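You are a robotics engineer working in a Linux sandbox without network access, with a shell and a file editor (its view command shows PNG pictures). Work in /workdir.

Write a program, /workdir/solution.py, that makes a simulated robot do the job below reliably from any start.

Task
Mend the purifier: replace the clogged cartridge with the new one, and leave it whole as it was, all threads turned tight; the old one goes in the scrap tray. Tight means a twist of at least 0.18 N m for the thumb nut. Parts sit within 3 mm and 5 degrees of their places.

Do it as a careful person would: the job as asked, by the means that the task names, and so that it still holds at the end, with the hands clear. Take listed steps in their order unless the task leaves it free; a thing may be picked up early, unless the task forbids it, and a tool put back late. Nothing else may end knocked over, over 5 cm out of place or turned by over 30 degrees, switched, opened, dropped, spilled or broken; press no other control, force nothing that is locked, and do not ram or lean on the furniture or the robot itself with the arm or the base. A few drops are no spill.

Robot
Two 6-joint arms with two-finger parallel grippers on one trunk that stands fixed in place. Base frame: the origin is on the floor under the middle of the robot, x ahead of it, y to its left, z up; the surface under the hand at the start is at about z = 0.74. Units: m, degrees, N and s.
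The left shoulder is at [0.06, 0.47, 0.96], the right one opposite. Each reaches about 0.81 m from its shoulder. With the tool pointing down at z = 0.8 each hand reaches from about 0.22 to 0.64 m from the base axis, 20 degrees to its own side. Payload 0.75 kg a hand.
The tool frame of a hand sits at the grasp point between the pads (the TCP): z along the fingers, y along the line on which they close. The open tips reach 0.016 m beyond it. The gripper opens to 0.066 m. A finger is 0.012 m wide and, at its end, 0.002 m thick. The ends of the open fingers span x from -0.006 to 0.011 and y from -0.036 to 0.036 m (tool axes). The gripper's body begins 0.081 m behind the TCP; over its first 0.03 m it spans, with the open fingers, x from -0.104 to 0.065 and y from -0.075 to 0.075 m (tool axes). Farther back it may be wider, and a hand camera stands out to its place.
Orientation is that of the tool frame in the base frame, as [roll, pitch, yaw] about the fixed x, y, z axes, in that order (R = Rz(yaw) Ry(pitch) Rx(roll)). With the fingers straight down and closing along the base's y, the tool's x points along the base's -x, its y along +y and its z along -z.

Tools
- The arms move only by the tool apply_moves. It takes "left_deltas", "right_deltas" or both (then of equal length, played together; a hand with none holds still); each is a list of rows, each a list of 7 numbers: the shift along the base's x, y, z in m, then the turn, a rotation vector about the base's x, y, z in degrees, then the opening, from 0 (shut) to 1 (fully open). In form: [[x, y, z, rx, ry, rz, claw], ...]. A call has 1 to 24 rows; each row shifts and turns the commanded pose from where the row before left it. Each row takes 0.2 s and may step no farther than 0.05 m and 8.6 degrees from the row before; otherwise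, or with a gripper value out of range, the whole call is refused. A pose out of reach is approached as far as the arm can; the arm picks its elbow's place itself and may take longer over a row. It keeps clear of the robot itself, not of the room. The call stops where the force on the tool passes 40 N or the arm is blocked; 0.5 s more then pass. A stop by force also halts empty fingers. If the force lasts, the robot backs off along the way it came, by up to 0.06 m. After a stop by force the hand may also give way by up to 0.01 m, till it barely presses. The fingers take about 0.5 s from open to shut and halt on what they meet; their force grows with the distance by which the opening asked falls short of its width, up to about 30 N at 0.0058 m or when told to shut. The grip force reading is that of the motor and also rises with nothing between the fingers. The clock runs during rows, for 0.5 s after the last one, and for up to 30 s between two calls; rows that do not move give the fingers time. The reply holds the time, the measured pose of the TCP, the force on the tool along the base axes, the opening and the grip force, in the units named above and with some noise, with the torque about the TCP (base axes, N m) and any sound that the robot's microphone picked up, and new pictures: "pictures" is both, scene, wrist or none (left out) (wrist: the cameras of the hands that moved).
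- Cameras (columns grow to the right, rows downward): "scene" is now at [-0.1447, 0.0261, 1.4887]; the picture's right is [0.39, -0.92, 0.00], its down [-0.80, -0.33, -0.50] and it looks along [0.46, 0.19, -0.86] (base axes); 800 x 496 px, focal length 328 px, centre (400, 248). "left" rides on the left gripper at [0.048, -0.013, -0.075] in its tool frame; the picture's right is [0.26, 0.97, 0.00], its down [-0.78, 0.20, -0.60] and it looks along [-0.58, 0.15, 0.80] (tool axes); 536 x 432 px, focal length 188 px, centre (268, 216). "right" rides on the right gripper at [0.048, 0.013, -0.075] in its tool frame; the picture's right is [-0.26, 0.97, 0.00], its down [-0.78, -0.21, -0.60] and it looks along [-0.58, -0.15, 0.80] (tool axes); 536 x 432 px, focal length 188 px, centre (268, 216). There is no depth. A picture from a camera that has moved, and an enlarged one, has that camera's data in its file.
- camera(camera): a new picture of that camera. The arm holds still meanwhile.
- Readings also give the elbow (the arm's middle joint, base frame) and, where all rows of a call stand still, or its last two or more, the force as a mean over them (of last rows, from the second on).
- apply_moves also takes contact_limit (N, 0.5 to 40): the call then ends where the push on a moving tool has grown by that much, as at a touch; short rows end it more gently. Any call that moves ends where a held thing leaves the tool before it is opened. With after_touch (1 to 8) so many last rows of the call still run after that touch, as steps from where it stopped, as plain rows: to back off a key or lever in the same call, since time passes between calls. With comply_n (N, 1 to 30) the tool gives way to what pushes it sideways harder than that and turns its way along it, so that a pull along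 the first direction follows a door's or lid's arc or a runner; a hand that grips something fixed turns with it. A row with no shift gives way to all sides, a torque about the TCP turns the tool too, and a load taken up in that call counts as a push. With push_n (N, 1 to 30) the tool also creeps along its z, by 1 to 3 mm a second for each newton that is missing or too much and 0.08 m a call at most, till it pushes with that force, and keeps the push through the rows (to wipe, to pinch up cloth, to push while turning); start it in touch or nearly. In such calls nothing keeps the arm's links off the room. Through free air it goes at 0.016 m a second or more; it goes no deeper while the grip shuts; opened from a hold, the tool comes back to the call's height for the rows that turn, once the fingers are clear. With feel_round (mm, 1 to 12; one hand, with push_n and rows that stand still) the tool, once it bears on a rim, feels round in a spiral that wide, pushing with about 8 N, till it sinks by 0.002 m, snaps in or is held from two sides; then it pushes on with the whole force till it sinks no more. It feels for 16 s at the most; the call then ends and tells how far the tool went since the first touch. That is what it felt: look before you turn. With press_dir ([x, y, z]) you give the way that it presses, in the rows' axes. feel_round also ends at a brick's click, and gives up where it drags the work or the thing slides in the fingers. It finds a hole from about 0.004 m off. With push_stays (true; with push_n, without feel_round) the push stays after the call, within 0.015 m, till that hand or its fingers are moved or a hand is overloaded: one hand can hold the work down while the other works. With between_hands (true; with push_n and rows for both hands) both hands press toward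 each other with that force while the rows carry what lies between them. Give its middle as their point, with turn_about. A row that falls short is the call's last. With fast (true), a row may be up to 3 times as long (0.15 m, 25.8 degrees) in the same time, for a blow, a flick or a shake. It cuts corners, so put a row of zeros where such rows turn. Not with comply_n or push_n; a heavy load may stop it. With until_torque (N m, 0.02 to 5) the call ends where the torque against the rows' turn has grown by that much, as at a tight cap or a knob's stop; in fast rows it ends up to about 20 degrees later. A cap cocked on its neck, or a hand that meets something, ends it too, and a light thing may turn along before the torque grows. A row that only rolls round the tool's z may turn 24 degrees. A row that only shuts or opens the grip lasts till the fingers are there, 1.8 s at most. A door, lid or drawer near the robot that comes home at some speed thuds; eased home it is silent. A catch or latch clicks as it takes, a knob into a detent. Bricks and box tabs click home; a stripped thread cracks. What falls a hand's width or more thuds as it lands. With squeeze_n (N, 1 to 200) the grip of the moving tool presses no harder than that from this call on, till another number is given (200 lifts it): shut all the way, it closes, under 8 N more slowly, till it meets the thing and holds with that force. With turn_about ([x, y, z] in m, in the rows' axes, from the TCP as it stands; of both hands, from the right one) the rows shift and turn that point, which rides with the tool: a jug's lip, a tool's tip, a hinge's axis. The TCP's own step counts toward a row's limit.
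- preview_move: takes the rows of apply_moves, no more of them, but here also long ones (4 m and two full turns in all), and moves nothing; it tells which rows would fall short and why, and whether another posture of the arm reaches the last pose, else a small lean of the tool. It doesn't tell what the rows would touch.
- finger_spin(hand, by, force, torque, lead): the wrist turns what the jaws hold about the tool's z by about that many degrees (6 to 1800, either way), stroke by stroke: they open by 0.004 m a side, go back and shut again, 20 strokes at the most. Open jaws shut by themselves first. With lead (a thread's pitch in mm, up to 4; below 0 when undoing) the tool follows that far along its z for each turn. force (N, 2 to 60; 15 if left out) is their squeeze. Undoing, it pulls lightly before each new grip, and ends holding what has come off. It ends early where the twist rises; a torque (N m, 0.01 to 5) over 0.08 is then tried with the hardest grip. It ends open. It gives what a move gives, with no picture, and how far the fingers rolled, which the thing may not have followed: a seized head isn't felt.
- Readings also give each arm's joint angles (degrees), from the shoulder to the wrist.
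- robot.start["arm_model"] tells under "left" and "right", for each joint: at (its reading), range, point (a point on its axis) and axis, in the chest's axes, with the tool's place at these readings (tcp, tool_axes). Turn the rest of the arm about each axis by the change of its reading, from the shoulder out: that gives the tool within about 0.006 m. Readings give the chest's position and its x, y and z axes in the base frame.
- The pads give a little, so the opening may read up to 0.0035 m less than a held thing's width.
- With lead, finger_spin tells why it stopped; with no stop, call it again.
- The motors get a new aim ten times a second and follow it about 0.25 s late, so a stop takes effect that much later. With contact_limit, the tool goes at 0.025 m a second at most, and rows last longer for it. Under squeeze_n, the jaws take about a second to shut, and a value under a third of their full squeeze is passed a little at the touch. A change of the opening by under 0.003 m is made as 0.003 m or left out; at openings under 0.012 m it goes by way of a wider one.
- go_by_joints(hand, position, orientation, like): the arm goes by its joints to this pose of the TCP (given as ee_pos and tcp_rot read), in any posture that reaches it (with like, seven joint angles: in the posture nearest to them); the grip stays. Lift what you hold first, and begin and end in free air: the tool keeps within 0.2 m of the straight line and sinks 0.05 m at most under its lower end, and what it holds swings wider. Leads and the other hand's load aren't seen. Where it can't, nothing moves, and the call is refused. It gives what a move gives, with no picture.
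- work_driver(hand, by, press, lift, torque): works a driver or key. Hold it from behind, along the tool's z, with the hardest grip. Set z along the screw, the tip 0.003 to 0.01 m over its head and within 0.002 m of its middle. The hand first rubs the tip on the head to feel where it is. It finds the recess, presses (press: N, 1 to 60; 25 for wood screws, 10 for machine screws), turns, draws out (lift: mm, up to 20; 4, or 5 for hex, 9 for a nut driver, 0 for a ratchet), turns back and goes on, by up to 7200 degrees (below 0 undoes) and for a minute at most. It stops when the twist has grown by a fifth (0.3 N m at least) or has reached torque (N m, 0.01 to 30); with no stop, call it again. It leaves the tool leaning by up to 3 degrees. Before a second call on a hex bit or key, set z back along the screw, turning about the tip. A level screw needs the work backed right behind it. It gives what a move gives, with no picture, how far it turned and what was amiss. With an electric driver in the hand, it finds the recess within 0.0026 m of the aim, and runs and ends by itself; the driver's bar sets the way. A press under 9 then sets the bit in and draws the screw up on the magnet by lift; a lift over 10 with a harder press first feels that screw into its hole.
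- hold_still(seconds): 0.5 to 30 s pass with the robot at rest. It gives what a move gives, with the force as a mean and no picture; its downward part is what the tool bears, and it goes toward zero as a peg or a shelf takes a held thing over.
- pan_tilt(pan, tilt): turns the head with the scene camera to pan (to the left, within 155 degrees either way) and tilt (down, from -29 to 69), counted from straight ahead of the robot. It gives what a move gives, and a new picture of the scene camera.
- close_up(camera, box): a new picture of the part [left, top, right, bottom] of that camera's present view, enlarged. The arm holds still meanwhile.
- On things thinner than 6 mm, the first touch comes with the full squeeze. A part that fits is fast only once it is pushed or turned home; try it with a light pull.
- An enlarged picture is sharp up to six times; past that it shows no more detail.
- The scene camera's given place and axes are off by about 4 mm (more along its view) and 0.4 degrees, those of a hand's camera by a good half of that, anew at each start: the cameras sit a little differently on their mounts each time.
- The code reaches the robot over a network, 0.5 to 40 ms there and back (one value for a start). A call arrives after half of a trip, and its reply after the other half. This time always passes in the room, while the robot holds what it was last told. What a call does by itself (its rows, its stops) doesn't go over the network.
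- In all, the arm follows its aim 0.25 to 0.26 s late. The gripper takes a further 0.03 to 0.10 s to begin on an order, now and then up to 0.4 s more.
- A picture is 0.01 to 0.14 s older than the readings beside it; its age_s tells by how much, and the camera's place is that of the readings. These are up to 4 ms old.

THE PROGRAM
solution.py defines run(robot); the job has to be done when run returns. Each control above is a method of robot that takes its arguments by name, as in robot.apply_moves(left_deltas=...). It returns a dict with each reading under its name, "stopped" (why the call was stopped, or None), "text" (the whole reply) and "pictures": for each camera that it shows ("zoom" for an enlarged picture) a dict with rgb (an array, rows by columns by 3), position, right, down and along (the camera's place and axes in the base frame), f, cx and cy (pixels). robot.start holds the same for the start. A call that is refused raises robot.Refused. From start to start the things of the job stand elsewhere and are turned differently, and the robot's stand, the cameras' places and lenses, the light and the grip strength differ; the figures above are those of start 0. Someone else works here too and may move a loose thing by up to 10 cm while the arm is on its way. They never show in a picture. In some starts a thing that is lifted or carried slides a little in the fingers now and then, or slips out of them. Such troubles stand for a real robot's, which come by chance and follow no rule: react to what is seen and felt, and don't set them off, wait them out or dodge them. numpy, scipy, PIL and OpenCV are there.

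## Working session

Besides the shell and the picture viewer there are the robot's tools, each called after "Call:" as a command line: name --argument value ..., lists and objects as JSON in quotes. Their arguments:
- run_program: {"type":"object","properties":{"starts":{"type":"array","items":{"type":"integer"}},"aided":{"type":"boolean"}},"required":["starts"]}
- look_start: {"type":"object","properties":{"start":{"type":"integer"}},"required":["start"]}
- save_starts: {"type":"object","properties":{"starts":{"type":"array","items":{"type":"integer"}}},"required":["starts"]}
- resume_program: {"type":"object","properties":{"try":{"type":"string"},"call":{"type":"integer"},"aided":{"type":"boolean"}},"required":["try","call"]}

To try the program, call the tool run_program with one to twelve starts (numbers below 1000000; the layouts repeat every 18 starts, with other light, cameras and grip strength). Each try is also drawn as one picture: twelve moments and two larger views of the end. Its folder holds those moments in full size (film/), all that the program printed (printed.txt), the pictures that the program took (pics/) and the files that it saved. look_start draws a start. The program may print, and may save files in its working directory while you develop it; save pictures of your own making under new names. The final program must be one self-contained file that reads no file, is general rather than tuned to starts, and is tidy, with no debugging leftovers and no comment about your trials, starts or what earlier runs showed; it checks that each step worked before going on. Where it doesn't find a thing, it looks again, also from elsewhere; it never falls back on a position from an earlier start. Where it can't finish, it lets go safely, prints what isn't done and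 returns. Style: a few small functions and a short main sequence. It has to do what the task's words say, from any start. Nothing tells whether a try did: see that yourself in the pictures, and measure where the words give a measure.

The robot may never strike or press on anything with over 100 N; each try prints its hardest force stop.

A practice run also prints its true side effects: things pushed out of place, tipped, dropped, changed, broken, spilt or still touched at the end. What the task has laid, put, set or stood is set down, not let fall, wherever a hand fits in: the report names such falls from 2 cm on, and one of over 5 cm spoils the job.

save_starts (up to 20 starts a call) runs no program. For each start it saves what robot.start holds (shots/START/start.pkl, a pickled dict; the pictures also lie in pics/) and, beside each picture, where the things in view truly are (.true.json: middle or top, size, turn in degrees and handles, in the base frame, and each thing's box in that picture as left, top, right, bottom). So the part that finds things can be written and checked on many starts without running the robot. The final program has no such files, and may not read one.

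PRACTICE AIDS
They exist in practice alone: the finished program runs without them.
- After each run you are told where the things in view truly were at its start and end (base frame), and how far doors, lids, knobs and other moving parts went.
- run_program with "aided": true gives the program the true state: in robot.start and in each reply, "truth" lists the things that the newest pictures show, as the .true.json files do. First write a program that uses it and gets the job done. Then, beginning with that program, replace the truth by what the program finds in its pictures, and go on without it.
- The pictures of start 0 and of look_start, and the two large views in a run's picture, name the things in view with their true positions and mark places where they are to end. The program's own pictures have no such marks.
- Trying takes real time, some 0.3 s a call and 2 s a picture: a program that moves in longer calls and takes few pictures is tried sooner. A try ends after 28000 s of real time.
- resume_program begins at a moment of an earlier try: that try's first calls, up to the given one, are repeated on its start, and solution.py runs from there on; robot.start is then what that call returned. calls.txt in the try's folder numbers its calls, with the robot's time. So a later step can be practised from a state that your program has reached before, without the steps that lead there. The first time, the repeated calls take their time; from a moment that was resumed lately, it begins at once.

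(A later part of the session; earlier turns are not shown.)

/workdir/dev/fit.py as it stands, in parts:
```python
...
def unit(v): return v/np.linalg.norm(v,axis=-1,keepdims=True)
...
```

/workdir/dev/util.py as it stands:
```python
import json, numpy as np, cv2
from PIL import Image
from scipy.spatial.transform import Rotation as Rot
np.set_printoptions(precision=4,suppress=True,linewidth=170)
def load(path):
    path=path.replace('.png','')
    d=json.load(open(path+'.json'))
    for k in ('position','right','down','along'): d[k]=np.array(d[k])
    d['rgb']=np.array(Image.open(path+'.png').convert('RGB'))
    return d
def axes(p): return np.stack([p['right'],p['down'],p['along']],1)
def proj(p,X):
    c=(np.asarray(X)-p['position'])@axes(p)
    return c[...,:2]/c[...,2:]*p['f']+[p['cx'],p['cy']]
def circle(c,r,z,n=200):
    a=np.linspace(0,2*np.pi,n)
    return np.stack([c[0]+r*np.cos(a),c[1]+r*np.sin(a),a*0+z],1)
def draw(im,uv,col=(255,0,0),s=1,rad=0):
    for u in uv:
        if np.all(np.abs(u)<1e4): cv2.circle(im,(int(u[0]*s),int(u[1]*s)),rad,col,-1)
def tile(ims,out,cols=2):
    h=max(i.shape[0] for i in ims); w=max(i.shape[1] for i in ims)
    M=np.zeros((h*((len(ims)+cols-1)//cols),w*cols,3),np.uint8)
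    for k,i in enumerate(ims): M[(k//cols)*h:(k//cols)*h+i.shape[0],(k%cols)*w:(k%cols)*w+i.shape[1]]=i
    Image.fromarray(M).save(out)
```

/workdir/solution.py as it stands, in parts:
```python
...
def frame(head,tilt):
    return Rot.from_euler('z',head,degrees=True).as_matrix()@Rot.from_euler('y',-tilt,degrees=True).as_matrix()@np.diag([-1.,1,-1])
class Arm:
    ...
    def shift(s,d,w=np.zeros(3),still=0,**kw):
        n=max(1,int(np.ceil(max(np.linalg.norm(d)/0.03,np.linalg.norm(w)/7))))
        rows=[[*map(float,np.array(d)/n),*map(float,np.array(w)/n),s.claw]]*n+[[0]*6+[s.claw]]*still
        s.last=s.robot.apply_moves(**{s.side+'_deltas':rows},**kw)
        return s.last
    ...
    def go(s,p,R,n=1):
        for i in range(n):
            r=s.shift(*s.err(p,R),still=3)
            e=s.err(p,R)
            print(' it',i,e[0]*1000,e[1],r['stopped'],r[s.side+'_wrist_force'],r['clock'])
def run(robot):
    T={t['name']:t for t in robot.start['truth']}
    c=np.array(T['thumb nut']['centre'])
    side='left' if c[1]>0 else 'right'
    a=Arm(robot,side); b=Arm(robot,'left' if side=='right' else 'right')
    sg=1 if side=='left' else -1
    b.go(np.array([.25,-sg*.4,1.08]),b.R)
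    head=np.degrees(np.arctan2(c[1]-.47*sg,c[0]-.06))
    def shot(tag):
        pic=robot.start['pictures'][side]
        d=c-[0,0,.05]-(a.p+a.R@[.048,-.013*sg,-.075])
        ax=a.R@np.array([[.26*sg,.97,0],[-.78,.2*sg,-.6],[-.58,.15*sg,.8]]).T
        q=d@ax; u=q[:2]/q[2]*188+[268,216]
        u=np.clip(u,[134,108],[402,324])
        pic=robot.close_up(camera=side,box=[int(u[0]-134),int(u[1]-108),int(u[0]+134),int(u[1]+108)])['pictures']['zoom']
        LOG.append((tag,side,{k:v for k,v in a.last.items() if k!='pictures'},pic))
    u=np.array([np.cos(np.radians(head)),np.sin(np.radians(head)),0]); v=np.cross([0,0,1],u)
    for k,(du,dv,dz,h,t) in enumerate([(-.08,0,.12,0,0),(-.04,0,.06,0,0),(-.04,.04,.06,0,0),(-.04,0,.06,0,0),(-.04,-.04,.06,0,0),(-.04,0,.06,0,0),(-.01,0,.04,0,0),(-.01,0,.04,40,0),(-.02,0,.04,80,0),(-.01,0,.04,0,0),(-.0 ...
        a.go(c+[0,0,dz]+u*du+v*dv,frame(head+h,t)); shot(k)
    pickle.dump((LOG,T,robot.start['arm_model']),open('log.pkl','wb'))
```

View /tmp/a.png

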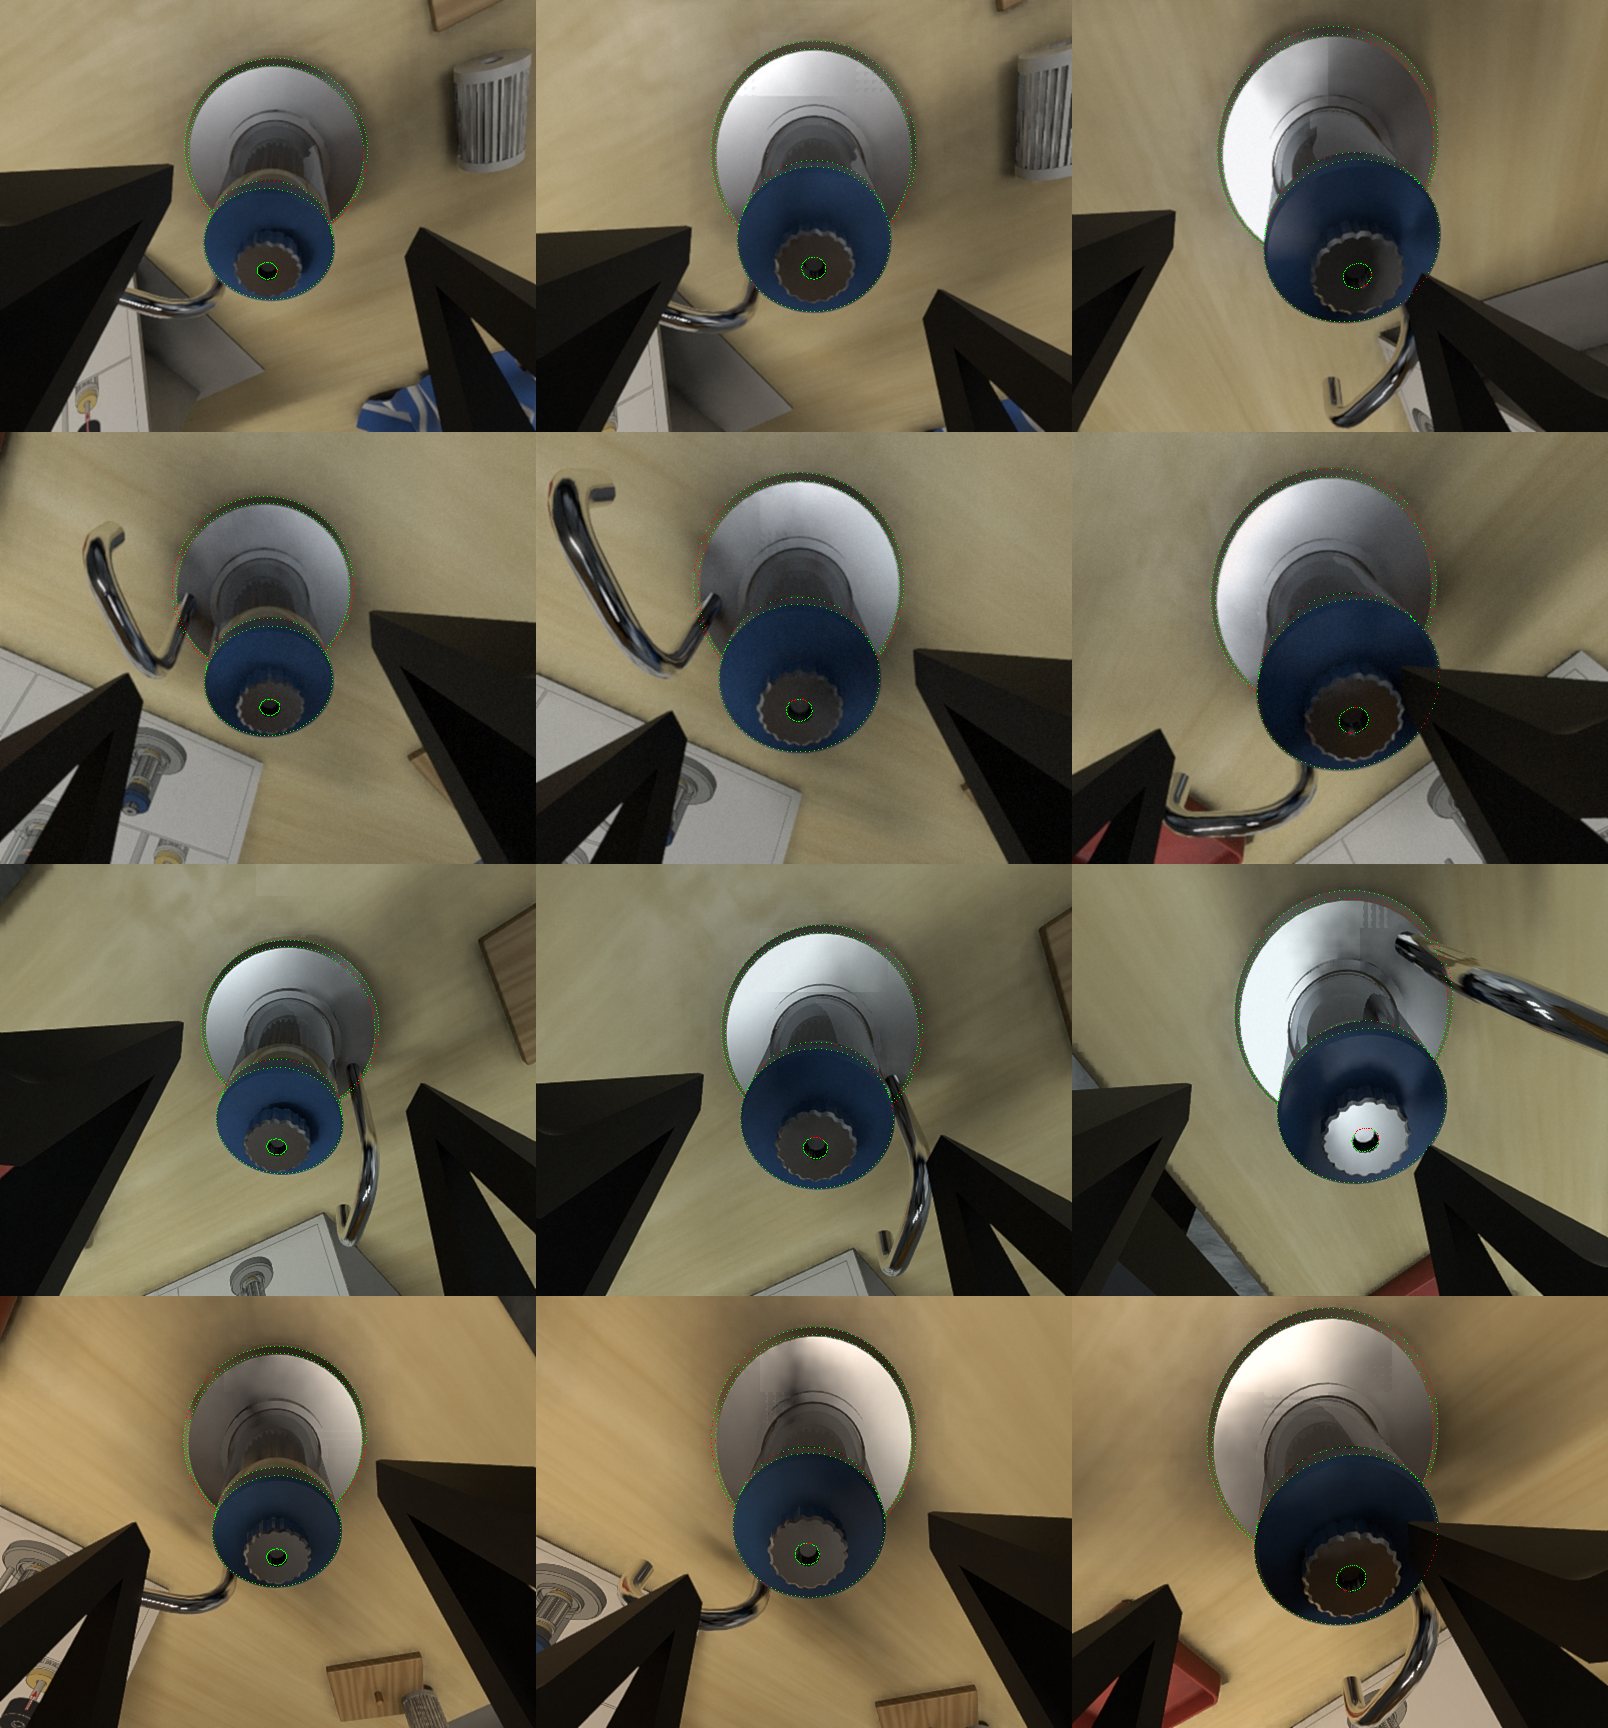

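```bash
cd /workdir/dev; cat > t3.py <<'E'
from util import *
from fit import *
import pickle,sys
from scipy.optimize import least_squares
OUT=pickle.load(open('fits.pkl','rb'))
J=[0,1,3,4,5,6]
def chain(m,q):
    R=np.eye(3); t=np.zeros(3); A=[];P=[]
    for j in J:
        a=unit(np.array(m['axis'][j])); p=np.array(m['point'][j])+[0,0,.96]
        A.append(R@a); P.append(R@p+t)
        r=Rot.from_rotvec(a*np.radians(q[j]-m['at'][j])).as_matrix()
        t=t+R@(p-r@p); R=R@r
    return np.array(A),np.array(P),R@(np.array(m['tcp'])+[0,0,.96])+t
for st in (4,9,16,20):
    LOG,T,AM=pickle.load(open(f'../runs/004_start{st}/log.pkl','rb'))
    c=np.array(T['thumb nut']['centre']); c[2]=.74
    D=[]
    for tag,side,r,pic in LOG:
        A,P,tcp2=chain(AM[side],r[side+'_joint angles'])
        tcp=np.array(r[side+'_ee_pos']); Rt=Rot.from_euler('xyz',r[side+'_tcp_rot'],degrees=True).as_matrix()
        if tag in(0,8): print('fk diff',(tcp2-tcp)*1000, 'cam in tool',(pic['position']-tcp)@Rt, (Rt.T@axes(pic)).T.ravel())
        D.append((A,P,tcp,Rt,*OUT[st,tag][:2]))
    def res(x,mode):
        out=[]
        for A,P,tcp,Rt,p,R in D:
            dq=np.radians(x[:6]).copy()
            if mode>=1:
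                m=[(P[2],1.),(P[4],.8),(tcp,.5)]
                for k,j in enumerate((1,2,4)):
                    mm=[(P[2],1.2),(P[4],1.),((P[4]+tcp)/2,.8)][k:]
                    dq[j]+=np.radians(x[15+k])*sum(np.cross(a-P[j],[0,0,-b])@A[j] for a,b in mm)
            w=dq@A; d=sum(dq[j]*np.cross(A[j],tcp-P[j]) for j in range(6))
            W=Rot.from_rotvec(w).as_matrix()@Rot.from_rotvec(Rt@np.radians(x[9:12])).as_matrix()
            top=p+R[:,2]*.13
            X=tcp+d+W@(top-tcp+Rt@x[6:9]/1000)
            out.append(np.r_[(X-c-[0,0,.13]-x[12:15]/1000)*1000/.2,np.degrees((W@R[:,2])[:2])/.07])
        pri=np.r_[[3]*6,[2]*3,[.25]*3,[.3,.3,.1],[3]*3]
        return np.r_[np.concatenate(out),x/pri]
    for mode in (0,1):
        s=least_squares(res,np.zeros(18),args=(mode,))
        r=s.fun[:-18].reshape(-1,5)*[.2,.2,.2,.07,.07]
        print(st,mode,'dq',s.x[:6].round(2),'cam',s.x[6:12].round(2),'c',s.x[12:15].round(2),s.x[15:].round(2),'rms',r.std(0).round(2))
E
time python3 t3.py
```

```text
fk diff [ 0.3068  0.2137 -0.1233] cam in tool [ 0.0487 -0.0125 -0.0749] [ 0.2549  0.9669  0.0016 -0.7763  0.2055 -0.5959 -0.5766  0.1507  0.8031]
fk diff [ 0.1683 -0.1148  0.2774] cam in tool [ 0.0477 -0.0118 -0.0753] [ 0.2556  0.9668 -0.0016 -0.7777  0.2045 -0.5945 -0.5744  0.1533  0.8042]
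4 0 dq [ 0.34 -0.17  0.53 -0.22 -1.52  2.95] cam [-0.81 -1.22 -2.81 -0.16  0.05 -0.03] c [ 1.18 -1.08 -0.04] [0. 0. 0.] rms [0.32 0.25 0.49 0.17 0.14]
4 1 dq [ 0.35 -2.19  2.89 -0.22 -1.21  2.97] cam [-1.   -1.24  2.51 -0.16  0.14 -0.01] c [-0.23  0.21  0.02] [ 0.96 -3.59  5.26] rms [0.22 0.2  0.32 0.11 0.1 ]
fk diff [-0.0558  0.0655  0.2525] cam in tool [ 0.0484  0.0123 -0.0755] [-0.2561  0.9666 -0.0024 -0.7744 -0.2067 -0.598  -0.5786 -0.1513  0.8015]
fk diff [ 0.0513 -0.1203  0.3375] cam in tool [ 0.0481  0.0134 -0.0756] [-0.2556  0.9669  0.0002 -0.7742 -0.2045 -0.599  -0.5791 -0.1531  0.8008]
9 0 dq [ 0.33 -0.17  0.58 -0.28 -1.24  0.99] cam [ 1.64  0.94 -3.46  0.26 -0.01 -0.03] c [ 0.36  0.34 -0.02] [0. 0. 0.] rms [0.5  0.33 0.53 0.15 0.15]
9 1 dq [ 0.33 -1.99  3.9  -0.28 -0.73  1.  ] cam [ 1.52  0.97  1.58  0.26  0.09 -0.03] c [-0.78 -0.7   0.05] [ 1.09 -6.24  7.29] rms [0.46 0.27 0.24 0.11 0.11]
fk diff [ 0.0815 -0.0042  0.0786] cam in tool [ 0.0461 -0.0124 -0.0751] [ 0.2579  0.9661  0.0001 -0.7754  0.207  -0.5966 -0.5764  0.1538  0.8025]
fk diff [ 0.4291  0.0707 -0.1113] cam in tool [ 0.047  -0.0141 -0.0751] [ 0.2583  0.966  -0.0004 -0.7752  0.2071 -0.5968 -0.5764  0.1544  0.8024]
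16 0 dq [-0.79 -0.24  0.45  2.38 -0.24 -1.62] cam [ 1.18 -2.65 -5.63  0.07  0.13 -0.01] c [ 0.88 -0.98 -0.02] [0. 0. 0.] rms [0.29 0.33 0.35 0.1  0.15]
16 1 dq [-0.8  -1.41  1.66  2.37 -0.04 -1.64] cam [ 1.05 -2.64 -3.12  0.08  0.23 -0.03] c [-0.15  0.2   0.04] [ 0.72 -1.91  3.5 ] rms [0.33 0.36 0.18 0.07 0.1 ]
fk diff [-0.2404  0.2654  0.0198] cam in tool [ 0.0471  0.0119 -0.0757] [-0.2562  0.9667 -0.     -0.7748 -0.2054 -0.598  -0.5779 -0.1532  0.8016]
fk diff [-0.3132 -0.0005 -0.6381] cam in tool [ 0.0485  0.0121 -0.0757] [-0.2566  0.9665  0.0029 -0.7759 -0.2042 -0.597  -0.5764 -0.1554  0.8022]
20 0 dq [ 1.3  -0.06  0.21 -2.65 -0.96  0.89] cam [ 0.68 -1.94 -5.17  0.13 -0.19 -0.04] c [-0.19 -0.23 -0.02] [0. 0. 0.] rms [0.23 0.32 0.36 0.12 0.14]
20 1 dq [ 1.31 -1.21  2.27 -2.66 -0.71  0.94] cam [ 0.62 -1.93 -2.22  0.13 -0.13 -0.06] c [-0.76 -1.03  0.02] [ 0.64 -3.7   2.99] rms [0.21 0.24 0.29 0.1  0.12]
real	0m4.877s
user	0m4.755s
sys	0m0.177s
```

```bash
cd /workdir; python3 - <<'E'
s=open('solution.py').read()
s=s[:s.index('def run(robot)')].replace("            print(' it'","            0 and print(' it'")
s+='''
def run(robot):
    rng=np.random.default_rng(0)
    arms=[Arm(robot,'left'),Arm(robot,'right')]
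    real=robot.apply_moves
    class Rb:
        def apply_moves(s,**kw):
            r=real(**kw); LOG.append((kw,{k:v for k,v in r.items() if k not in('pictures','truth')})); return r
    PICS=[]
    for a,sg in zip(arms,(1,-1)):
        a.robot=Rb()
        a.last=arms[0].last
        home=np.array([.36,.14*sg,.96]); R=frame(-45*sg,0)
        a.go(np.array([.3,.25*sg,1.0]),frame(-60*sg,0))
        for cl in (1,.6,.3,1):
            a.claw=cl; a.shift(np.zeros(3),still=3)
            PICS.append((a.side,{k:v for k,v in a.last.items() if k not in('pictures','truth')},robot.close_up(camera=a.side,box=[179,110,357,254])['pictures']['zoom']))
        if sg<0: break
        for k in range(40):
            sc=[.03,.01,.004,.002][k%4]
            if k%4==0: a.go(home+rng.normal(size=3)*[.04,.04,.02],frame(-45*sg+rng.normal()*15,rng.normal()*5))
            else: a.shift(rng.normal(size=3)*sc,rng.normal(size=3)*sc*100,still=3)
            if k%5==0:
                r=robot.hold_still(seconds=2); LOG.append(({},{k:v for k,v in r.items() if k not in('pictures','truth')}))
        a.go(np.array([.25,.4,1.05]),R)
    pickle.dump((LOG,PICS,{k:v for k,v in robot.start.items() if k!='pictures'}),open('log.pkl','wb'))
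'''
open('solution.py','w').write(s)
E
```

```text
(no output)
```

Call:
run_program --starts '[1,25]'

```text
start 1: the program ran to its end; ended at 98 s after 67 calls; force stops 0; side effects: none; picture: runs/005_start1/film.png
truly, at the start (base frame, m): purifier base middle [0.352, 0.033, 0.811], turned -126.0 degrees; centring ring middle [0.356, 0.039, 0.766], turned -126.0 degrees; centring ring middle [0.356, 0.039, 0.834], turned -126.0 degrees; carbon block middle [0.356, 0.039, 0.849], turned -126.0 degrees; clear housing middle [0.356, 0.039, 0.812], turned -126.0 degrees; housing lid middle [0.356, 0.039, 0.864], turned -126.0 degrees; new cartridge middle [0.416, 0.297, 0.759], turned 4.0 degrees; thumb nut middle [0.356, 0.039, 0.879], turned -126.0 degrees; clogged cartridge middle [0.356, 0.039, 0.8], turned -126.0 degrees; filter scrap top [0.379, -0.326, 0.744], turned -71.0 degrees; parts board middle [0.407, 0.195, 0.752], turned -91.0 degrees; scrap tray middle [0.379, -0.326, 0.755], turned -71.0 degrees; leaflet middle [0.623, -0.235, 0.873], turned -94.0 degrees
truly, at the end (base frame, m): purifier base middle [0.352, 0.033, 0.811], turned -126.0 degrees; centring ring middle [0.356, 0.039, 0.766], turned -126.0 degrees; centring ring middle [0.356, 0.039, 0.834], turned -126.0 degrees; carbon block middle [0.356, 0.039, 0.849], turned -126.0 degrees; clear housing middle [0.356, 0.039, 0.812], turned -126.0 degrees; housing lid middle [0.356, 0.039, 0.864], turned -126.0 degrees; new cartridge middle [0.416, 0.297, 0.759], turned 4.0 degrees; thumb nut middle [0.356, 0.039, 0.879], turned -126.0 degrees; clogged cartridge middle [0.356, 0.039, 0.8], turned -126.0 degrees; filter scrap top [0.379, -0.326, 0.744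], turned -71.0 degrees; scrap tray middle [0.379, -0.326, 0.755], turned -71.0 degrees; leaflet middle [0.623, -0.235, 0.873], turned -94.0 degrees; parts board middle [0.407, 0.195, 0.752], turned -91.0 degrees

start 25: the program ran to its end; ended at 100 s after 67 calls; force stops 0; side effects: none; picture: runs/005_start25/film.png
truly, at the start (base frame, m): purifier base middle [0.398, 0.077, 0.811], turned -118.0 degrees; centring ring middle [0.401, 0.084, 0.766], turned -118.0 degrees; centring ring middle [0.401, 0.084, 0.834], turned -118.0 degrees; carbon block middle [0.401, 0.084, 0.849], turned -118.0 degrees; clear housing middle [0.401, 0.084, 0.812], turned -118.0 degrees; housing lid middle [0.401, 0.084, 0.864], turned -118.0 degrees; new cartridge middle [0.453, 0.272, 0.78], turned 61.0 degrees; thumb nut middle [0.401, 0.084, 0.879], turned -118.0 degrees; clogged cartridge middle [0.401, 0.084, 0.8], turned -118.0 degrees; filter scrap top [0.459, -0.314, 0.744], turned -91.0 degrees; parts board middle [0.484, 0.251, 0.752], turned -79.0 degrees; scrap tray middle [0.459, -0.314, 0.755], turned -91.0 degrees; leaflet middle [0.647, -0.208, 0.873], turned -91.0 degrees
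truly, at the end (base frame, m): purifier base middle [0.398, 0.077, 0.811], turned -118.0 degrees; centring ring middle [0.401, 0.084, 0.766], turned -118.0 degrees; centring ring middle [0.401, 0.084, 0.834], turned -118.0 degrees; carbon block middle [0.401, 0.084, 0.849], turned -118.0 degrees; clear housing middle [0.401, 0.084, 0.812], turned -118.0 degrees; housing lid middle [0.401, 0.084, 0.864], turned -118.0 degrees; new cartridge middle [0.453, 0.272, 0.78], turned 61.0 degrees; thumb nut middle [0.401, 0.084, 0.879], turned -118.0 degrees; clogged cartridge middle [0.401, 0.084, 0.8], turned -118.0 degrees; filter scrap top [0.459, -0.314, 0.744], turned -91.0 degrees; scrap tray middle [0.459, -0.314, 0.755], turned -91.0 degrees; leaflet middle [0.647, -0.208, 0.873], turned -91.0 degrees; parts board middle [0.484, 0.251, 0.752], turned -79.0 degrees
```

```bash
cd /workdir/dev; cat > kin.py <<'E'
import numpy as np
from scipy.spatial.transform import Rotation as Rot
JJ=[0,1,3,4,5,6]
def unit(v): return v/np.linalg.norm(v,axis=-1,keepdims=True)
class Kin:
    def __init__(s,m):
        s.axis=unit(np.array(m['axis'])[JJ]); s.point=np.array(m['point'])[JJ]+[0,0,.96]; s.at=np.radians(m['at'])[JJ]
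        s.tcp=np.array(m['tcp'])+[0,0,.96]; s.R=Rot.from_matrix(np.array(m['tool_axes']).T).as_matrix()
    def fk(s,q):
        R=np.eye(3); t=np.zeros(3); A=[];P=[]
        for a,p,d in zip(s.axis,s.point,q-s.at):
            A.append(R@a); P.append(R@p+t)
            r=Rot.from_rotvec(a*d).as_matrix(); t=t+R@(p-r@p); R=R@r
        tcp=R@s.tcp+t; A=np.array(A)
        return tcp,R@s.R,np.r_[np.cross(A,tcp-np.array(P)).T,A.T]
    def ik(s,p,R,q):
        for i in range(30):
            p1,R1,J=s.fk(q); e=np.r_[p-p1,Rot.from_matrix(R@R1.T).as_rotvec()]
            q=q+np.linalg.solve(J.T@J+1e-5*np.eye(6),J.T@e)
        return q
E
cat > t4.py <<'E'
from util import *
from kin import *
import pickle
ims=[]
for st in (1,25):
    LOG,PICS,S=pickle.load(open(f'../runs/005_start{st}/log.pkl','rb'))
    K=Kin(S['arm_model']['left'])
    p=np.array(S['left_ee_pos']); R=Rot.from_euler('xyz',S['left_tcp_rot'],degrees=True).as_matrix()
    qp=np.radians(S['left_joint angles'])[JJ]; D=[]
    for kw,r in LOG:
        if 'right_deltas' in kw: break
        for row in kw.get('left_deltas',[]):
            p=p+row[:3]; R=Rot.from_rotvec(row[3:6],degrees=True).as_matrix()@R
        q=np.radians(r['left_joint angles'])[JJ]
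        q=K.ik(np.array(r['left_ee_pos']),Rot.from_euler('xyz',r['left_tcp_rot'],degrees=True).as_matrix(),q)
        qc=K.ik(p,R,q); J=K.fk(q)[2]
        tau=J.T@np.r_[r['left_wrist_force'],r['left_moment']]
        D.append(np.r_[np.degrees(q-qp),np.degrees(qc-q),tau,not kw]); qp=q
    D=np.array(D)
    if st==1:
      for d in D[4:30]: print(d[:6].round(1),d[6:12].round(2),d[12:18].round(2),d[18])
    for j in range(6):
        a=np.polyfit(D[:,12+j],D[:,6+j],1); print(j,'deg/Nm,off',a,'res',np.std(np.polyval(a,D[:,12+j])-D[:,6+j]).round(3),'lag +',D[D[:,j]>.4,6+j].mean().round(2),D[D[:,j]>.4,6+j].std().round(2),'lag -',D[D[:,j]<-.4,6+j].mean().round(2),D[D[:,j]<-.4,6+j].std().round(2))
    ims+=[x[2]['rgb'] for x in PICS[:3]+PICS[4:7]] if st==25 else []
print(LOG[8][1]['text'])
tile(ims,'/tmp/a.png',3)
E
python3 t4.py
```

```text
[-0.  -0.1  0.1  0.2 -0.1 -0.2] [ 0.59 -0.51  0.44 -1.2  -0.84  0.83] [ 0.02 -0.04 -1.3  -0.06 -0.73 -0.01] 0.0
[  5.8  25.6 -29.1  -1.5   5.1  22.6] [ 0.43  0.46 -0.85 -0.9   0.25  0.59] [-0.04  0.38  1.48  0.02  0.92  0.01] 0.0
[ 0.   0.  -0.1  0.   0.1  0. ] [ 0.43  0.43 -0.76 -0.9   0.19  0.59] [-0.24 -0.31  0.71 -0.07  0.69  0.03] 1.0
[-1.  -1.   1.1 -0.6 -0.2 -1.4] [ 0.21 -1.3   0.46 -0.85 -0.64  0.18] [-0.13 -0.01 -1.37 -0.03 -1.03  0.01] 0.0
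[ 0.5 -0.1 -0.4  0.1 -0.5  0.1] [ 0.43 -0.21 -0.51 -0.77 -0.31  0.57] [-0.29  0.87  1.13 -0.16  0.44 -0.03] 0.0
[ 0.   0.  -0.3  0.1  0.3 -0. ] [ 0.32 -0.38 -0.37 -0.65 -0.12  0.29] [ 0.12  0.9   0.71  0.02  0.03 -0.02] 0.0
[ -3.9  -0.6   4.7   0.5  -0.5 -15.7] [ 0.46 -1.21  0.48 -1.19 -0.75  0.46] [-0.   -0.32 -1.85  0.06 -1.11  0.06] 0.0
[ 0.  -0.8  3.2 -0.  -2.8  0.8] [ 0.58 -1.02  0.2  -1.07 -0.48  0.46] [ 0.09 -0.15 -1.7   0.06 -1.09  0.02] 0.0
[ 0.  -0.1  0.   0.   0.   0. ] [ 0.57 -0.97  0.16 -1.07 -0.49  0.45] [-0.04 -0.04 -1.31  0.   -0.88  0.01] 1.0
[-0.1 -0.   0.   0.3 -0.1 -0.1] [ 0.33 -0.78  0.37 -1.11 -0.66  0.7 ] [ 0.22  0.08 -0.77  0.05 -0.66  0.  ] 0.0
[-0.  -0.5  0.7 -0.  -0.   0.1] [ 0.35 -1.07  0.31 -1.16 -0.36  0.56] [ 0.13  0.16 -1.08  0.04 -0.89 -0.01] 0.0
[-7.9 -2.8 -4.1 -0.8  1.2 21.7] [ 0.42 -0.97 -0.55 -1.06  0.15  0.91] [ 0.04  1.05  0.55  0.02 -0.2  -0.03] 0.0
[ 0.3 -2.2  1.1  0.8  0.1  0.7] [ 0.51 -1.15  0.43 -0.64 -0.11  0.82] [-0.04 -0.24 -1.6  -0.05 -1.17  0.01] 0.0
[ 0.5 -0.   0.  -0.1 -0.4  1.2] [ 0.4  -0.39 -0.07 -0.71 -0.45  0.73] [ 0.08 -0.   -0.51  0.05 -0.29 -0.03] 0.0
[ 0.  -0.1  0.  -0.  -0.1  0. ] [ 0.38 -0.33 -0.12 -0.69 -0.36  0.71] [ 0.03  0.32 -0.23  0.02 -0.29  0.  ] 1.0
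[ 0.   0.  -0.  -0.1  0.   0.5] [ 0.41 -0.28 -0.1  -0.68 -0.05  0.35] [-0.44  0.12 -0.38 -0.15 -0.34  0.  ] 0.0
[20.6 -3.1 10.1  1.2 -1.6 14.2] [ 0.15 -0.44  0.04 -0.29 -0.1   0.11] [-0.12 -0.02 -1.26 -0.05 -0.82 -0.01] 0.0
[-0.8  3.7 -4.8 -0.1  1.2  1.1] [-0.    0.54 -0.48 -0.64  0.07  0.23] [0.17 0.47 1.22 0.14 0.52 0.02] 0.0
[-0.   0.1 -0.  -0.4 -0.8  0.7] [ 0.2   0.56 -0.34 -0.45 -0.02  0.05] [ 0.22 -0.03  0.32  0.17  0.33  0.02] 0.0
[ 0.   0.   0.1 -0.2 -0.1  0.1] [-0.07  0.5  -0.05 -0.46 -0.01  0.11] [ 0.1  -0.63 -0.66  0.09 -0.04  0.03] 0.0
[-0.  -0.   0.1 -0.  -0.1 -0. ] [-0.07  0.52 -0.17 -0.46  0.09  0.12] [ 0.07 -0.5  -0.55  0.08 -0.08  0.01] 1.0
[-4.2  6.3 -8.  -0.4 -1.  -6. ] [ 0.1   0.75 -1.07 -0.74  0.16  0.32] [0.1  0.26 1.19 0.07 0.88 0.  ] 0.0
[ 1.3  2.6 -1.2  0.1 -0.5  1.2] [ 0.2   0.82 -1.36 -0.32  0.44  0.27] [ 0.05  0.39  1.3  -0.02  0.92  0.  ] 0.0
[ 0.   0.   1.2  0.4 -1.2 -0.9] [ 0.18 -0.09 -0.17 -0.4   0.04  0.17] [-0.25 -0.29 -1.22 -0.1  -0.72  0.01] 0.0
[ 0.  0. -0.  0.  0.  0.] [ 0.17  0.17 -0.63 -0.36  0.26  0.29] [ 0.07  0.42  0.84 -0.01  0.38 -0.01] 0.0
[ -7.  -18.9  20.8  -1.5  -7.9  -8.4] [ 0.16 -0.57  0.17 -0.83 -0.38  0.45] [ 0.22  0.04 -1.31  0.12 -0.84 -0.02] 0.0
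0 deg/Nm,off [-0.3689  0.2837] res 0.213 lag + 0.27 0.13 lag - 0.23 0.28
1 deg/Nm,off [ 0.0829 -0.2644] res 0.599 lag + 0.61 0.16 lag - -0.78 0.29
2 deg/Nm,off [-0.455  -0.2761] res 0.261 lag + 0.26 0.29 lag - -0.87 0.29
3 deg/Nm,off [ 0.1485 -0.7123] res 0.286 lag + -0.74 0.31 lag - -0.71 0.23
4 deg/Nm,off [ 0.4268 -0.0652] res 0.333 lag + 0.16 0.45 lag - -0.27 0.36
5 deg/Nm,off [-3.0977  0.3943] res 0.253 lag + 0.37 0.27 lag - 0.34 0.3
0 deg/Nm,off [0.1058 0.3023] res 0.245 lag + 0.28 0.26 lag - 0.23 0.29
1 deg/Nm,off [ 0.4739 -0.3634] res 0.609 lag + 0.62 0.14 lag - -0.81 0.27
2 deg/Nm,off [-0.4382 -0.3088] res 0.297 lag + 0.27 0.26 lag - -1.02 0.29
3 deg/Nm,off [-0.4701 -0.4452] res 0.257 lag + -0.45 0.29 lag - -0.4 0.25
4 deg/Nm,off [0.2812 0.0379] res 0.273 lag + 0.28 0.37 lag - -0.16 0.21
5 deg/Nm,off [0.2797 0.5271] res 0.284 lag + 0.48 0.27 lag - 0.48 0.33
clock: 16.2
left_ee_pos: [0.3661, 0.1413, 0.979]
left_tcp_rot: [179.4, -1.3, 135.7]
left_wrist_force: [-0.7, 1.3, -0.7]
left_mean force: [-1.26, 1.51, -0.9]
left_moment: [0.03, 0.08, 0.03]
left_width: 0.0659
left_grasp_force: 0.0
left_joint angles: [47.3, 19.7, 0.0, 78.8, -0.5, 82.9, 3.0]
left_elbow: [0.1671, 0.3551, 1.2219]
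right_ee_pos: [0.3453, -0.0654, 0.9677]
right_tcp_rot: [-179.3, -0.6, -179.7]
right_wrist_force: [0.1, 1.0, 0.0]
right_mean force: [0.37, 0.72, 0.27]
right_moment: [-0.04, 0.01, 0.02]
right_width: 0.0659
right_grasp_force: 0.1
right_joint angles: [54.7, 29.4, 0.0, 65.3, 0.2, 86.3, 54.4]
right_elbow: [0.175, -0.3069, 1.192]
left joints allow a turn about the tool's z of: [170.0, -170.0]
chest position: [0.0, -0.0001, 0.96]
chest axes: [[1.0, 0.0, 0.0], [0.0, 1.0, 0.0], [0.0, 0.0, 1.0]]
```

View /tmp/a.png

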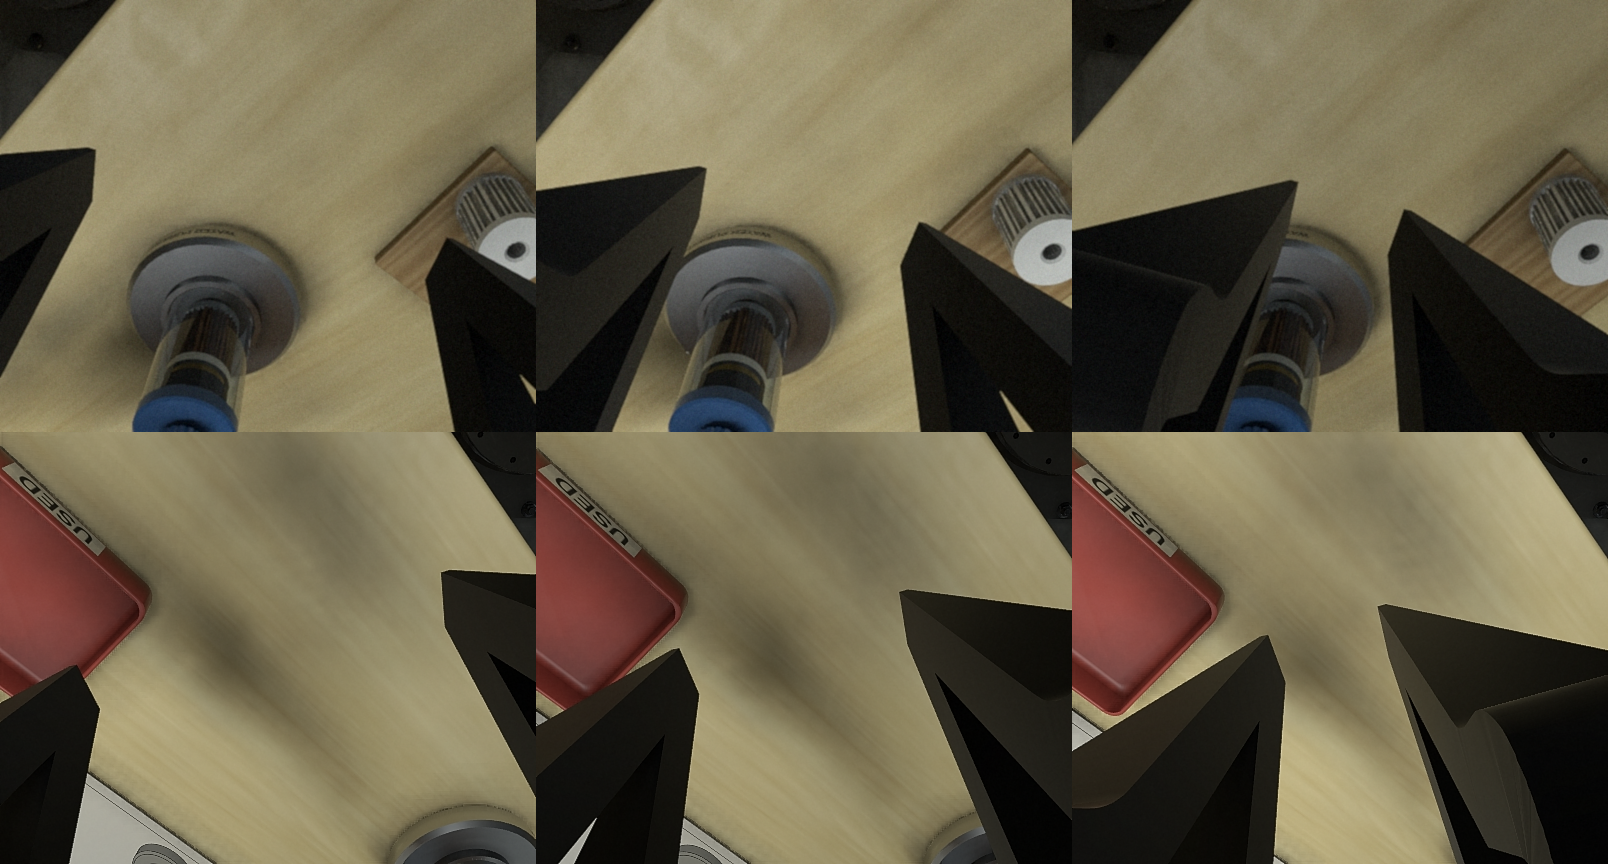

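```bash
cd /workdir/dev; cat > t5.py <<'E'
from util import *
from kin import *
import pickle
from scipy.optimize import least_squares
for st in (1,25):
    LOG,PICS,S=pickle.load(open(f'../runs/005_start{st}/log.pkl','rb'))
    K=Kin(S['arm_model']['left'])
    p=np.array(S['left_ee_pos']); R=np.diag([-1.,1,-1])
    qp=np.radians(S['left_joint angles'])[JJ]; D=[]; Js=[]
    print(S['left_tcp_rot'],S['right_tcp_rot'])
    for kw,r in LOG:
        if 'right_deltas' in kw: break
        for row in kw.get('left_deltas',[]):
            p=p+row[:3]; R=Rot.from_rotvec(row[3:6],degrees=True).as_matrix()@R
        q=np.radians(r['left_joint angles'])[JJ]
        q=K.ik(np.array(r['left_ee_pos']),Rot.from_euler('xyz',r['left_tcp_rot'],degrees=True).as_matrix(),q)
        qc=K.ik(p,R,q); J=K.fk(q)[2]; Js.append(J)
        F=np.array(r.get('left_mean force',r['left_wrist_force']))
        D.append(np.r_[np.degrees(q-qp),np.degrees(qc-q),F,r['left_moment'],not kw]); qp=q
    D=np.array(D); Js=np.array(Js)
    def lag(x): return D[:,6:12]+np.degrees(np.linalg.solve(Js,np.tile(np.r_[x[:3],0,0,0],(len(D),1))[...,None])[...,0])
    m=np.abs(D[:,:6])>.4
    s=least_squares(lambda x:np.r_[((lag(x)-x[3:9]*np.sign(D[:,:6])-x[9:15])*m).ravel(),x[9:15]*.3],np.zeros(15))
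    print('off',s.x[:3]*1000,'b',s.x[3:9],'sag',s.x[9:],'rms',np.sqrt((s.fun[:-6].reshape(-1,6)**2).sum(0)/m.sum(0)))
    L=lag(s.x)
    if st==25:
      for d,l in zip(D[4:34],L[4:34]): print(d[:6].round(1),l.round(2),d[12:18].round(2),d[18])
    # force from lag
    for name,Jx,W in (('6',Js,D[:,12:18]),):
        A=np.linalg.inv(Js.transpose(0,2,1))[:,:3]*(L-s.x[9:])[:,None,:]
        k=np.linalg.lstsq(A.reshape(-1,6),D[:,12:15].ravel(),rcond=None)[0]; print('k',k,np.std(A@k-D[:,12:15]),np.std(D[:,12:15]))
        A=np.linalg.pinv(Js[:,:3].transpose(0,2,1))*(L-s.x[9:])[:,None,:]
        k=np.linalg.lstsq(A.reshape(-1,6),D[:,12:15].ravel(),rcond=None)[0]; print('k',k,np.std(A@k-D[:,12:15]))
E
python3 t5.py
```

```text
[179.3, -0.6, 179.9] [-179.5, -0.6, -179.7]
off [-1.8037  0.4238  5.8595] b [0.0673 0.6296 0.3983 0.0265 0.2116 0.0908] sag [ 0.1225 -1.1025  0.0059 -0.1344 -0.0152  0.1831] rms [0.094  0.2624 0.1858 0.1527 0.1609 0.2026]
k [-0.2859 -1.1299 -0.9676  0.2508  0.2293  0.0374] 0.9188972433912794 2.305117819188731
k [ -0.33    -0.8446  -4.1568  -0.3253  -0.7227 457.1389] 0.9664071665684179
[179.5, -0.7, 179.9] [-179.2, -0.5, -179.7]
off [1.6028 0.9142 1.787 ] b [0.0361 0.653  0.5331 0.0347 0.2213 0.0877] sag [-0.1668 -0.6131  0.0312 -0.0569 -0.5672  0.075 ] rms [0.1342 0.2634 0.1751 0.1159 0.1535 0.1749]
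[ 0.2 -0.   0.  -0.2 -0.1  0.2] [-0.13 -1.03  0.54 -0.04 -0.68 -0.02] [ 2.62 -2.36  0.64  0.14  0.08  0.  ] 0.0
[  5.7  25.2 -28.8  -0.7   5.6  22.1] [ 0.1  -0.19 -0.23 -0.36 -0.57  0.61] [-3.12  3.78 -1.42 -0.09 -0.05  0.02] 0.0
[-0.   0.1 -0.2 -0.   0.1 -0. ] [ 0.1  -0.27 -0.07 -0.36 -0.65  0.61] [-3.17  3.8  -1.43 -0.11 -0.08  0.03] 1.0
[-1.  -1.2  1.4 -0.6 -0.6 -1.3] [-0.15 -1.75  0.79 -0.26 -0.96  0.14] [ 4.52 -4.81  0.61  0.02  0.07  0.02] 0.0
[ 0.7 -0.  -0.6 -0.  -0.2  0.6] [-0.07 -0.72  0.03 -0.11 -0.99  0.09] [-1.26  1.51 -0.9   0.03  0.08  0.03] 0.0
[ 0.  -0.   0.  -0.  -0.1  0. ] [-0.18 -0.83 -0.18  0.12 -0.41 -0.19] [-1.71  1.9  -1.98 -0.07 -0.06  0.02] 0.0
[ -3.9  -0.1   3.9   0.2  -0.1 -15.9] [-0.11 -1.62  0.71 -0.22 -0.87  0.06] [ 4.66 -4.14  0.32  0.01 -0.02  0.02] 0.0
[ 0.  -0.8  3.2  0.  -2.7  0.5] [ 0.05 -1.52  0.5  -0.15 -0.7   0.26] [ 4.71 -4.06  0.    0.11  0.06  0.  ] 0.0
[-0.  -0.1  0.1 -0.   0.  -0. ] [ 0.05 -1.46  0.44 -0.15 -0.71  0.26] [ 4.41 -3.71  0.21  0.06  0.03  0.01] 1.0
[-0.1 -0.   0.   0.2 -0.1  0.1] [-0.21 -1.25  0.65 -0.11 -0.88  0.37] [ 3.13 -2.59  0.08  0.04  0.05 -0.02] 0.0
[-0.1 -0.5  0.7 -0.  -0.   0. ] [-0.16 -1.55  0.57 -0.15 -0.55  0.27] [ 4.5  -4.34  0.06  0.03  0.   -0.03] 0.0
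[-7.5 -3.2 -3.2 -0.9  0.8 22.8] [-0.37 -1.36 -0.62  0.04 -0.32  0.04] [ 0.31 -0.46 -2.53 -0.08 -0.06  0.04] 0.0
[ 0.  -2.2  0.8  1.3  0.2  0.3] [-0.03 -1.52  0.66  0.   -0.6   0.39] [ 4.65 -3.46  0.38 -0.03 -0.14 -0.02] 0.0
[ 0.6 -0.   0.1 -0.3 -0.6  1.2] [-0.22 -0.77  0.14  0.06 -0.75  0.28] [ 1.7  -1.42  0.36  0.07  0.06 -0.01] 0.0
[ 0. -0. -0.  0.  0. -0.] [-0.22 -0.77  0.15  0.06 -0.77  0.28] [ 1.45 -1.18  0.42  0.11  0.02  0.02] 1.0
[ 0.  -0.1  0.1 -0.  -0.   0.2] [-0.18 -0.66  0.1  -0.04 -0.42  0.26] [ 1.03 -0.81 -0.19 -0.02 -0.07  0.01] 0.0
[20.  -2.6  9.5  1.1 -0.9 14. ] [ 0.02 -1.27  0.74  0.06 -1.04  0.32] [ 2.35 -3.91  0.71  0.11  0.06 -0.02] 0.0
[-0.8  3.4 -4.1 -0.2  0.6  1.2] [-0.04  0.06 -0.45 -0.18 -0.29  0.33] [-2.83  3.65 -1.31 -0.12 -0.05 -0.03] 0.0
[ 0.1  0.3 -0.2 -0.2 -0.5  0.6] [ 0.08 -0.14 -0.13 -0.18 -0.71  0.2 ] [-1.53  2.39 -0.33  0.11  0.04  0.  ] 0.0
[-0.   0.   0.  -0.1 -0.2  0. ] [-0.13 -0.19  0.24 -0.32 -0.6   0.34] [ 0.04 -0.03  1.01  0.06  0.1  -0.01] 0.0
[-0.  0. -0. -0. -0. -0.] [-0.12 -0.24  0.27 -0.32 -0.58  0.35] [ 0.16 -0.22  0.6   0.07  0.04  0.02] 1.0
[-3.6  6.4 -8.5 -1.2 -0.8 -5.3] [-0.18 -0.1  -0.33  0.06 -0.73 -0.01] [-2.82  3.84 -0.74  0.07  0.09  0.02] 0.0
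[ 1.3  2.5 -1.2  0.5 -0.3  1.1] [-0.12  0.04 -0.52 -0.02 -0.65  0.  ] [-2.73  4.   -0.27  0.11  0.05 -0.02] 0.0
[ 0.  -0.   1.5  0.4 -1.6 -1. ] [-0.12 -0.79  0.38  0.01 -0.64 -0.01] [ 1.96 -3.2   1.26  0.13  0.02 -0.02] 0.0
[0. 0. 0. 0. 0. 0.] [-0.13 -0.52 -0.08  0.05 -0.43  0.11] [ 0.18  0.05  0.18  0.   -0.03  0.  ] 0.0
[ -7.1 -18.6  20.6  -1.4  -7.6  -8.5] [-0.32 -1.35  0.72 -0.12 -1.04 -0.28] [ 3.53 -3.66  0.58  0.06  0.11  0.03] 0.0
[-0.  -0.1  0.1  0.  -0.  -0. ] [-0.3  -1.3   0.65 -0.12 -1.03 -0.26] [ 3.4  -3.69  0.4   0.06  0.12  0.  ] 1.0
[-2.5 -1.   1.1  1.2 -1.5 -3.8] [-0.17 -1.08  0.45  0.04 -0.84 -0.04] [ 3.36 -3.19  0.42  0.1   0.06 -0.02] 0.0
[ 0.5 -1.   1.7 -0.1 -1.2  0.5] [-0.18 -1.15  0.62  0.02 -1.02  0.08] [ 3.55 -3.57  0.45  0.05  0.1  -0.02] 0.0
[-0.3 -0.3  0.4 -0.  -0.2 -0.2] [-0.32 -0.91  0.25  0.1  -0.44  0.05] [ 3.49 -3.32  0.29  0.03  0.05 -0.01] 0.0
k [-0.1018 -1.0997 -0.9456 -0.1919  0.4444 -0.0395] 0.8630142129696228 2.542855028133045
k [   0.4431   -0.8212   -3.868    -0.1335   -1.5402 3668.639 ] 0.9401195297556171
```

```bash
cd /workdir/dev; cat > t6.py <<'E'
from util import *
import pickle
from scipy.optimize import least_squares
def tool(pic,r,side):
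    R=Rot.from_euler('xyz',r[side+'_tcp_rot'],degrees=True).as_matrix()
    return (pic['position']-r[side+'_ee_pos'])@R, R.T@axes(pic)
M={}
for side in('left','right'):
    E=[];A=[]
    for s in range(18):
        d=pickle.load(open(f'../shots/{s}/start.pkl','rb')); e,a=tool(d['pictures'][side],d,side); E.append(e);A.append(a)
    print(side,np.mean(E,0),np.std(E,0),Rot.from_matrix(np.mean(A,0)).as_rotvec(degrees=True),np.std(A,0).max()); M[side]=(np.mean(E,0),Rot.from_matrix(np.mean(A,0)).as_matrix()); print(M[side][1].T)
LOG,PICS,S=pickle.load(open(f'../runs/005_start25/log.pkl','rb'))
obs={'left':{('A',-1):[(95,149),(170,168),(226,182)],('B',-1):[(92,202),(163,217),None],('A',1):[(447,239),(383,223),(333,210)],('B',1):[(426,280),(365,265),(316,254)]},
'right':{('A',-1):[(78,665-432),(680-536,648-432),(1268-1072,635-432)],('B',-1):[(99,709-432),(698-536,694-432),(1285-1072,682-432)],('A',1):[(441,572-432),(899-536,591-432),(1378-1072,606-432)],('B',1):[(444,626-432),(906-536,642-432),None]}}
for side,P in (('left',PICS[:3]),('right',PICS[4:7])):
    e,a=M[side]
    for nm in 'AB':
        def res(x):
            o=[]
            for sg in(-1,1):
                for (s_,r,pic),uv in zip(P,obs[side][nm,sg]):
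                    if uv is None: continue
                    c=(x+[0,sg*r[side+'_width']/2,0]-e)@a
                    o+=list(c[:2]/c[2]*pic['f']+[pic['cx'],pic['cy']]-uv)
            return o
        s=least_squares(res,np.zeros(3)); print(side,nm,s.x*1000,np.round(s.fun,1))
ims=[]
for s,b in ((11,(200,0,520,250)),(9,(290,0,530,130)),(16,(270,40,470,220)),(12,(310,0,490,130))):
    d=pickle.load(open(f'../shots/{s}/start.pkl','rb')); im=Image.fromarray((255*(d['pictures']['scene']['rgb']/255)**.6).astype(np.uint8)).crop(b)
    ims.append(np.array(im.resize((560,int(560*im.height/im.width)),Image.LANCZOS)))
tile(ims,'/tmp/a.png',2)
E
python3 t6.py
```

```text
left [ 0.0479 -0.0126 -0.0751] [0.0009 0.0009 0.0002] [-31.1716 -23.9817  72.4178] 0.0014125102085016396
[[ 0.2563  0.9666 -0.    ]
 [-0.7755  0.2056 -0.5969]
 [-0.5769  0.153   0.8023]]
right [ 0.0479  0.0126 -0.0757] [0.0008 0.0008 0.0002] [-25.6933 -33.3627 100.7898] 0.0013678130866984735
[[-0.2559  0.9667 -0.0001]
 [-0.7757 -0.2054 -0.5967]
 [-0.5769 -0.1526  0.8024]]
left A [ 6.7997  0.5209 19.6683] [-0.1  1.3 -0.4  0.8  0.   0.8  0.5 -1.3  0.8 -1.1 -0.7 -0.9]
left B [-3.1852  0.695  20.1545] [ 0.2 -0.6 -0.5  0.9 -0.3 -0.5  0.2  0.3  0.3 -0.1]
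right A [ 9.3286 -0.7853 16.9161] [-0.2 -1.3 -0.7 -0.7  0.3 -0.9 -0.   0.9  0.9  1.2 -0.3  0.7]
right B [-0.4747 -1.0533 16.8441] [ 0.2 -1.2 -0.4 -0.8 -0.9 -0.7 -0.1  0.7  1.1  1.9]
```

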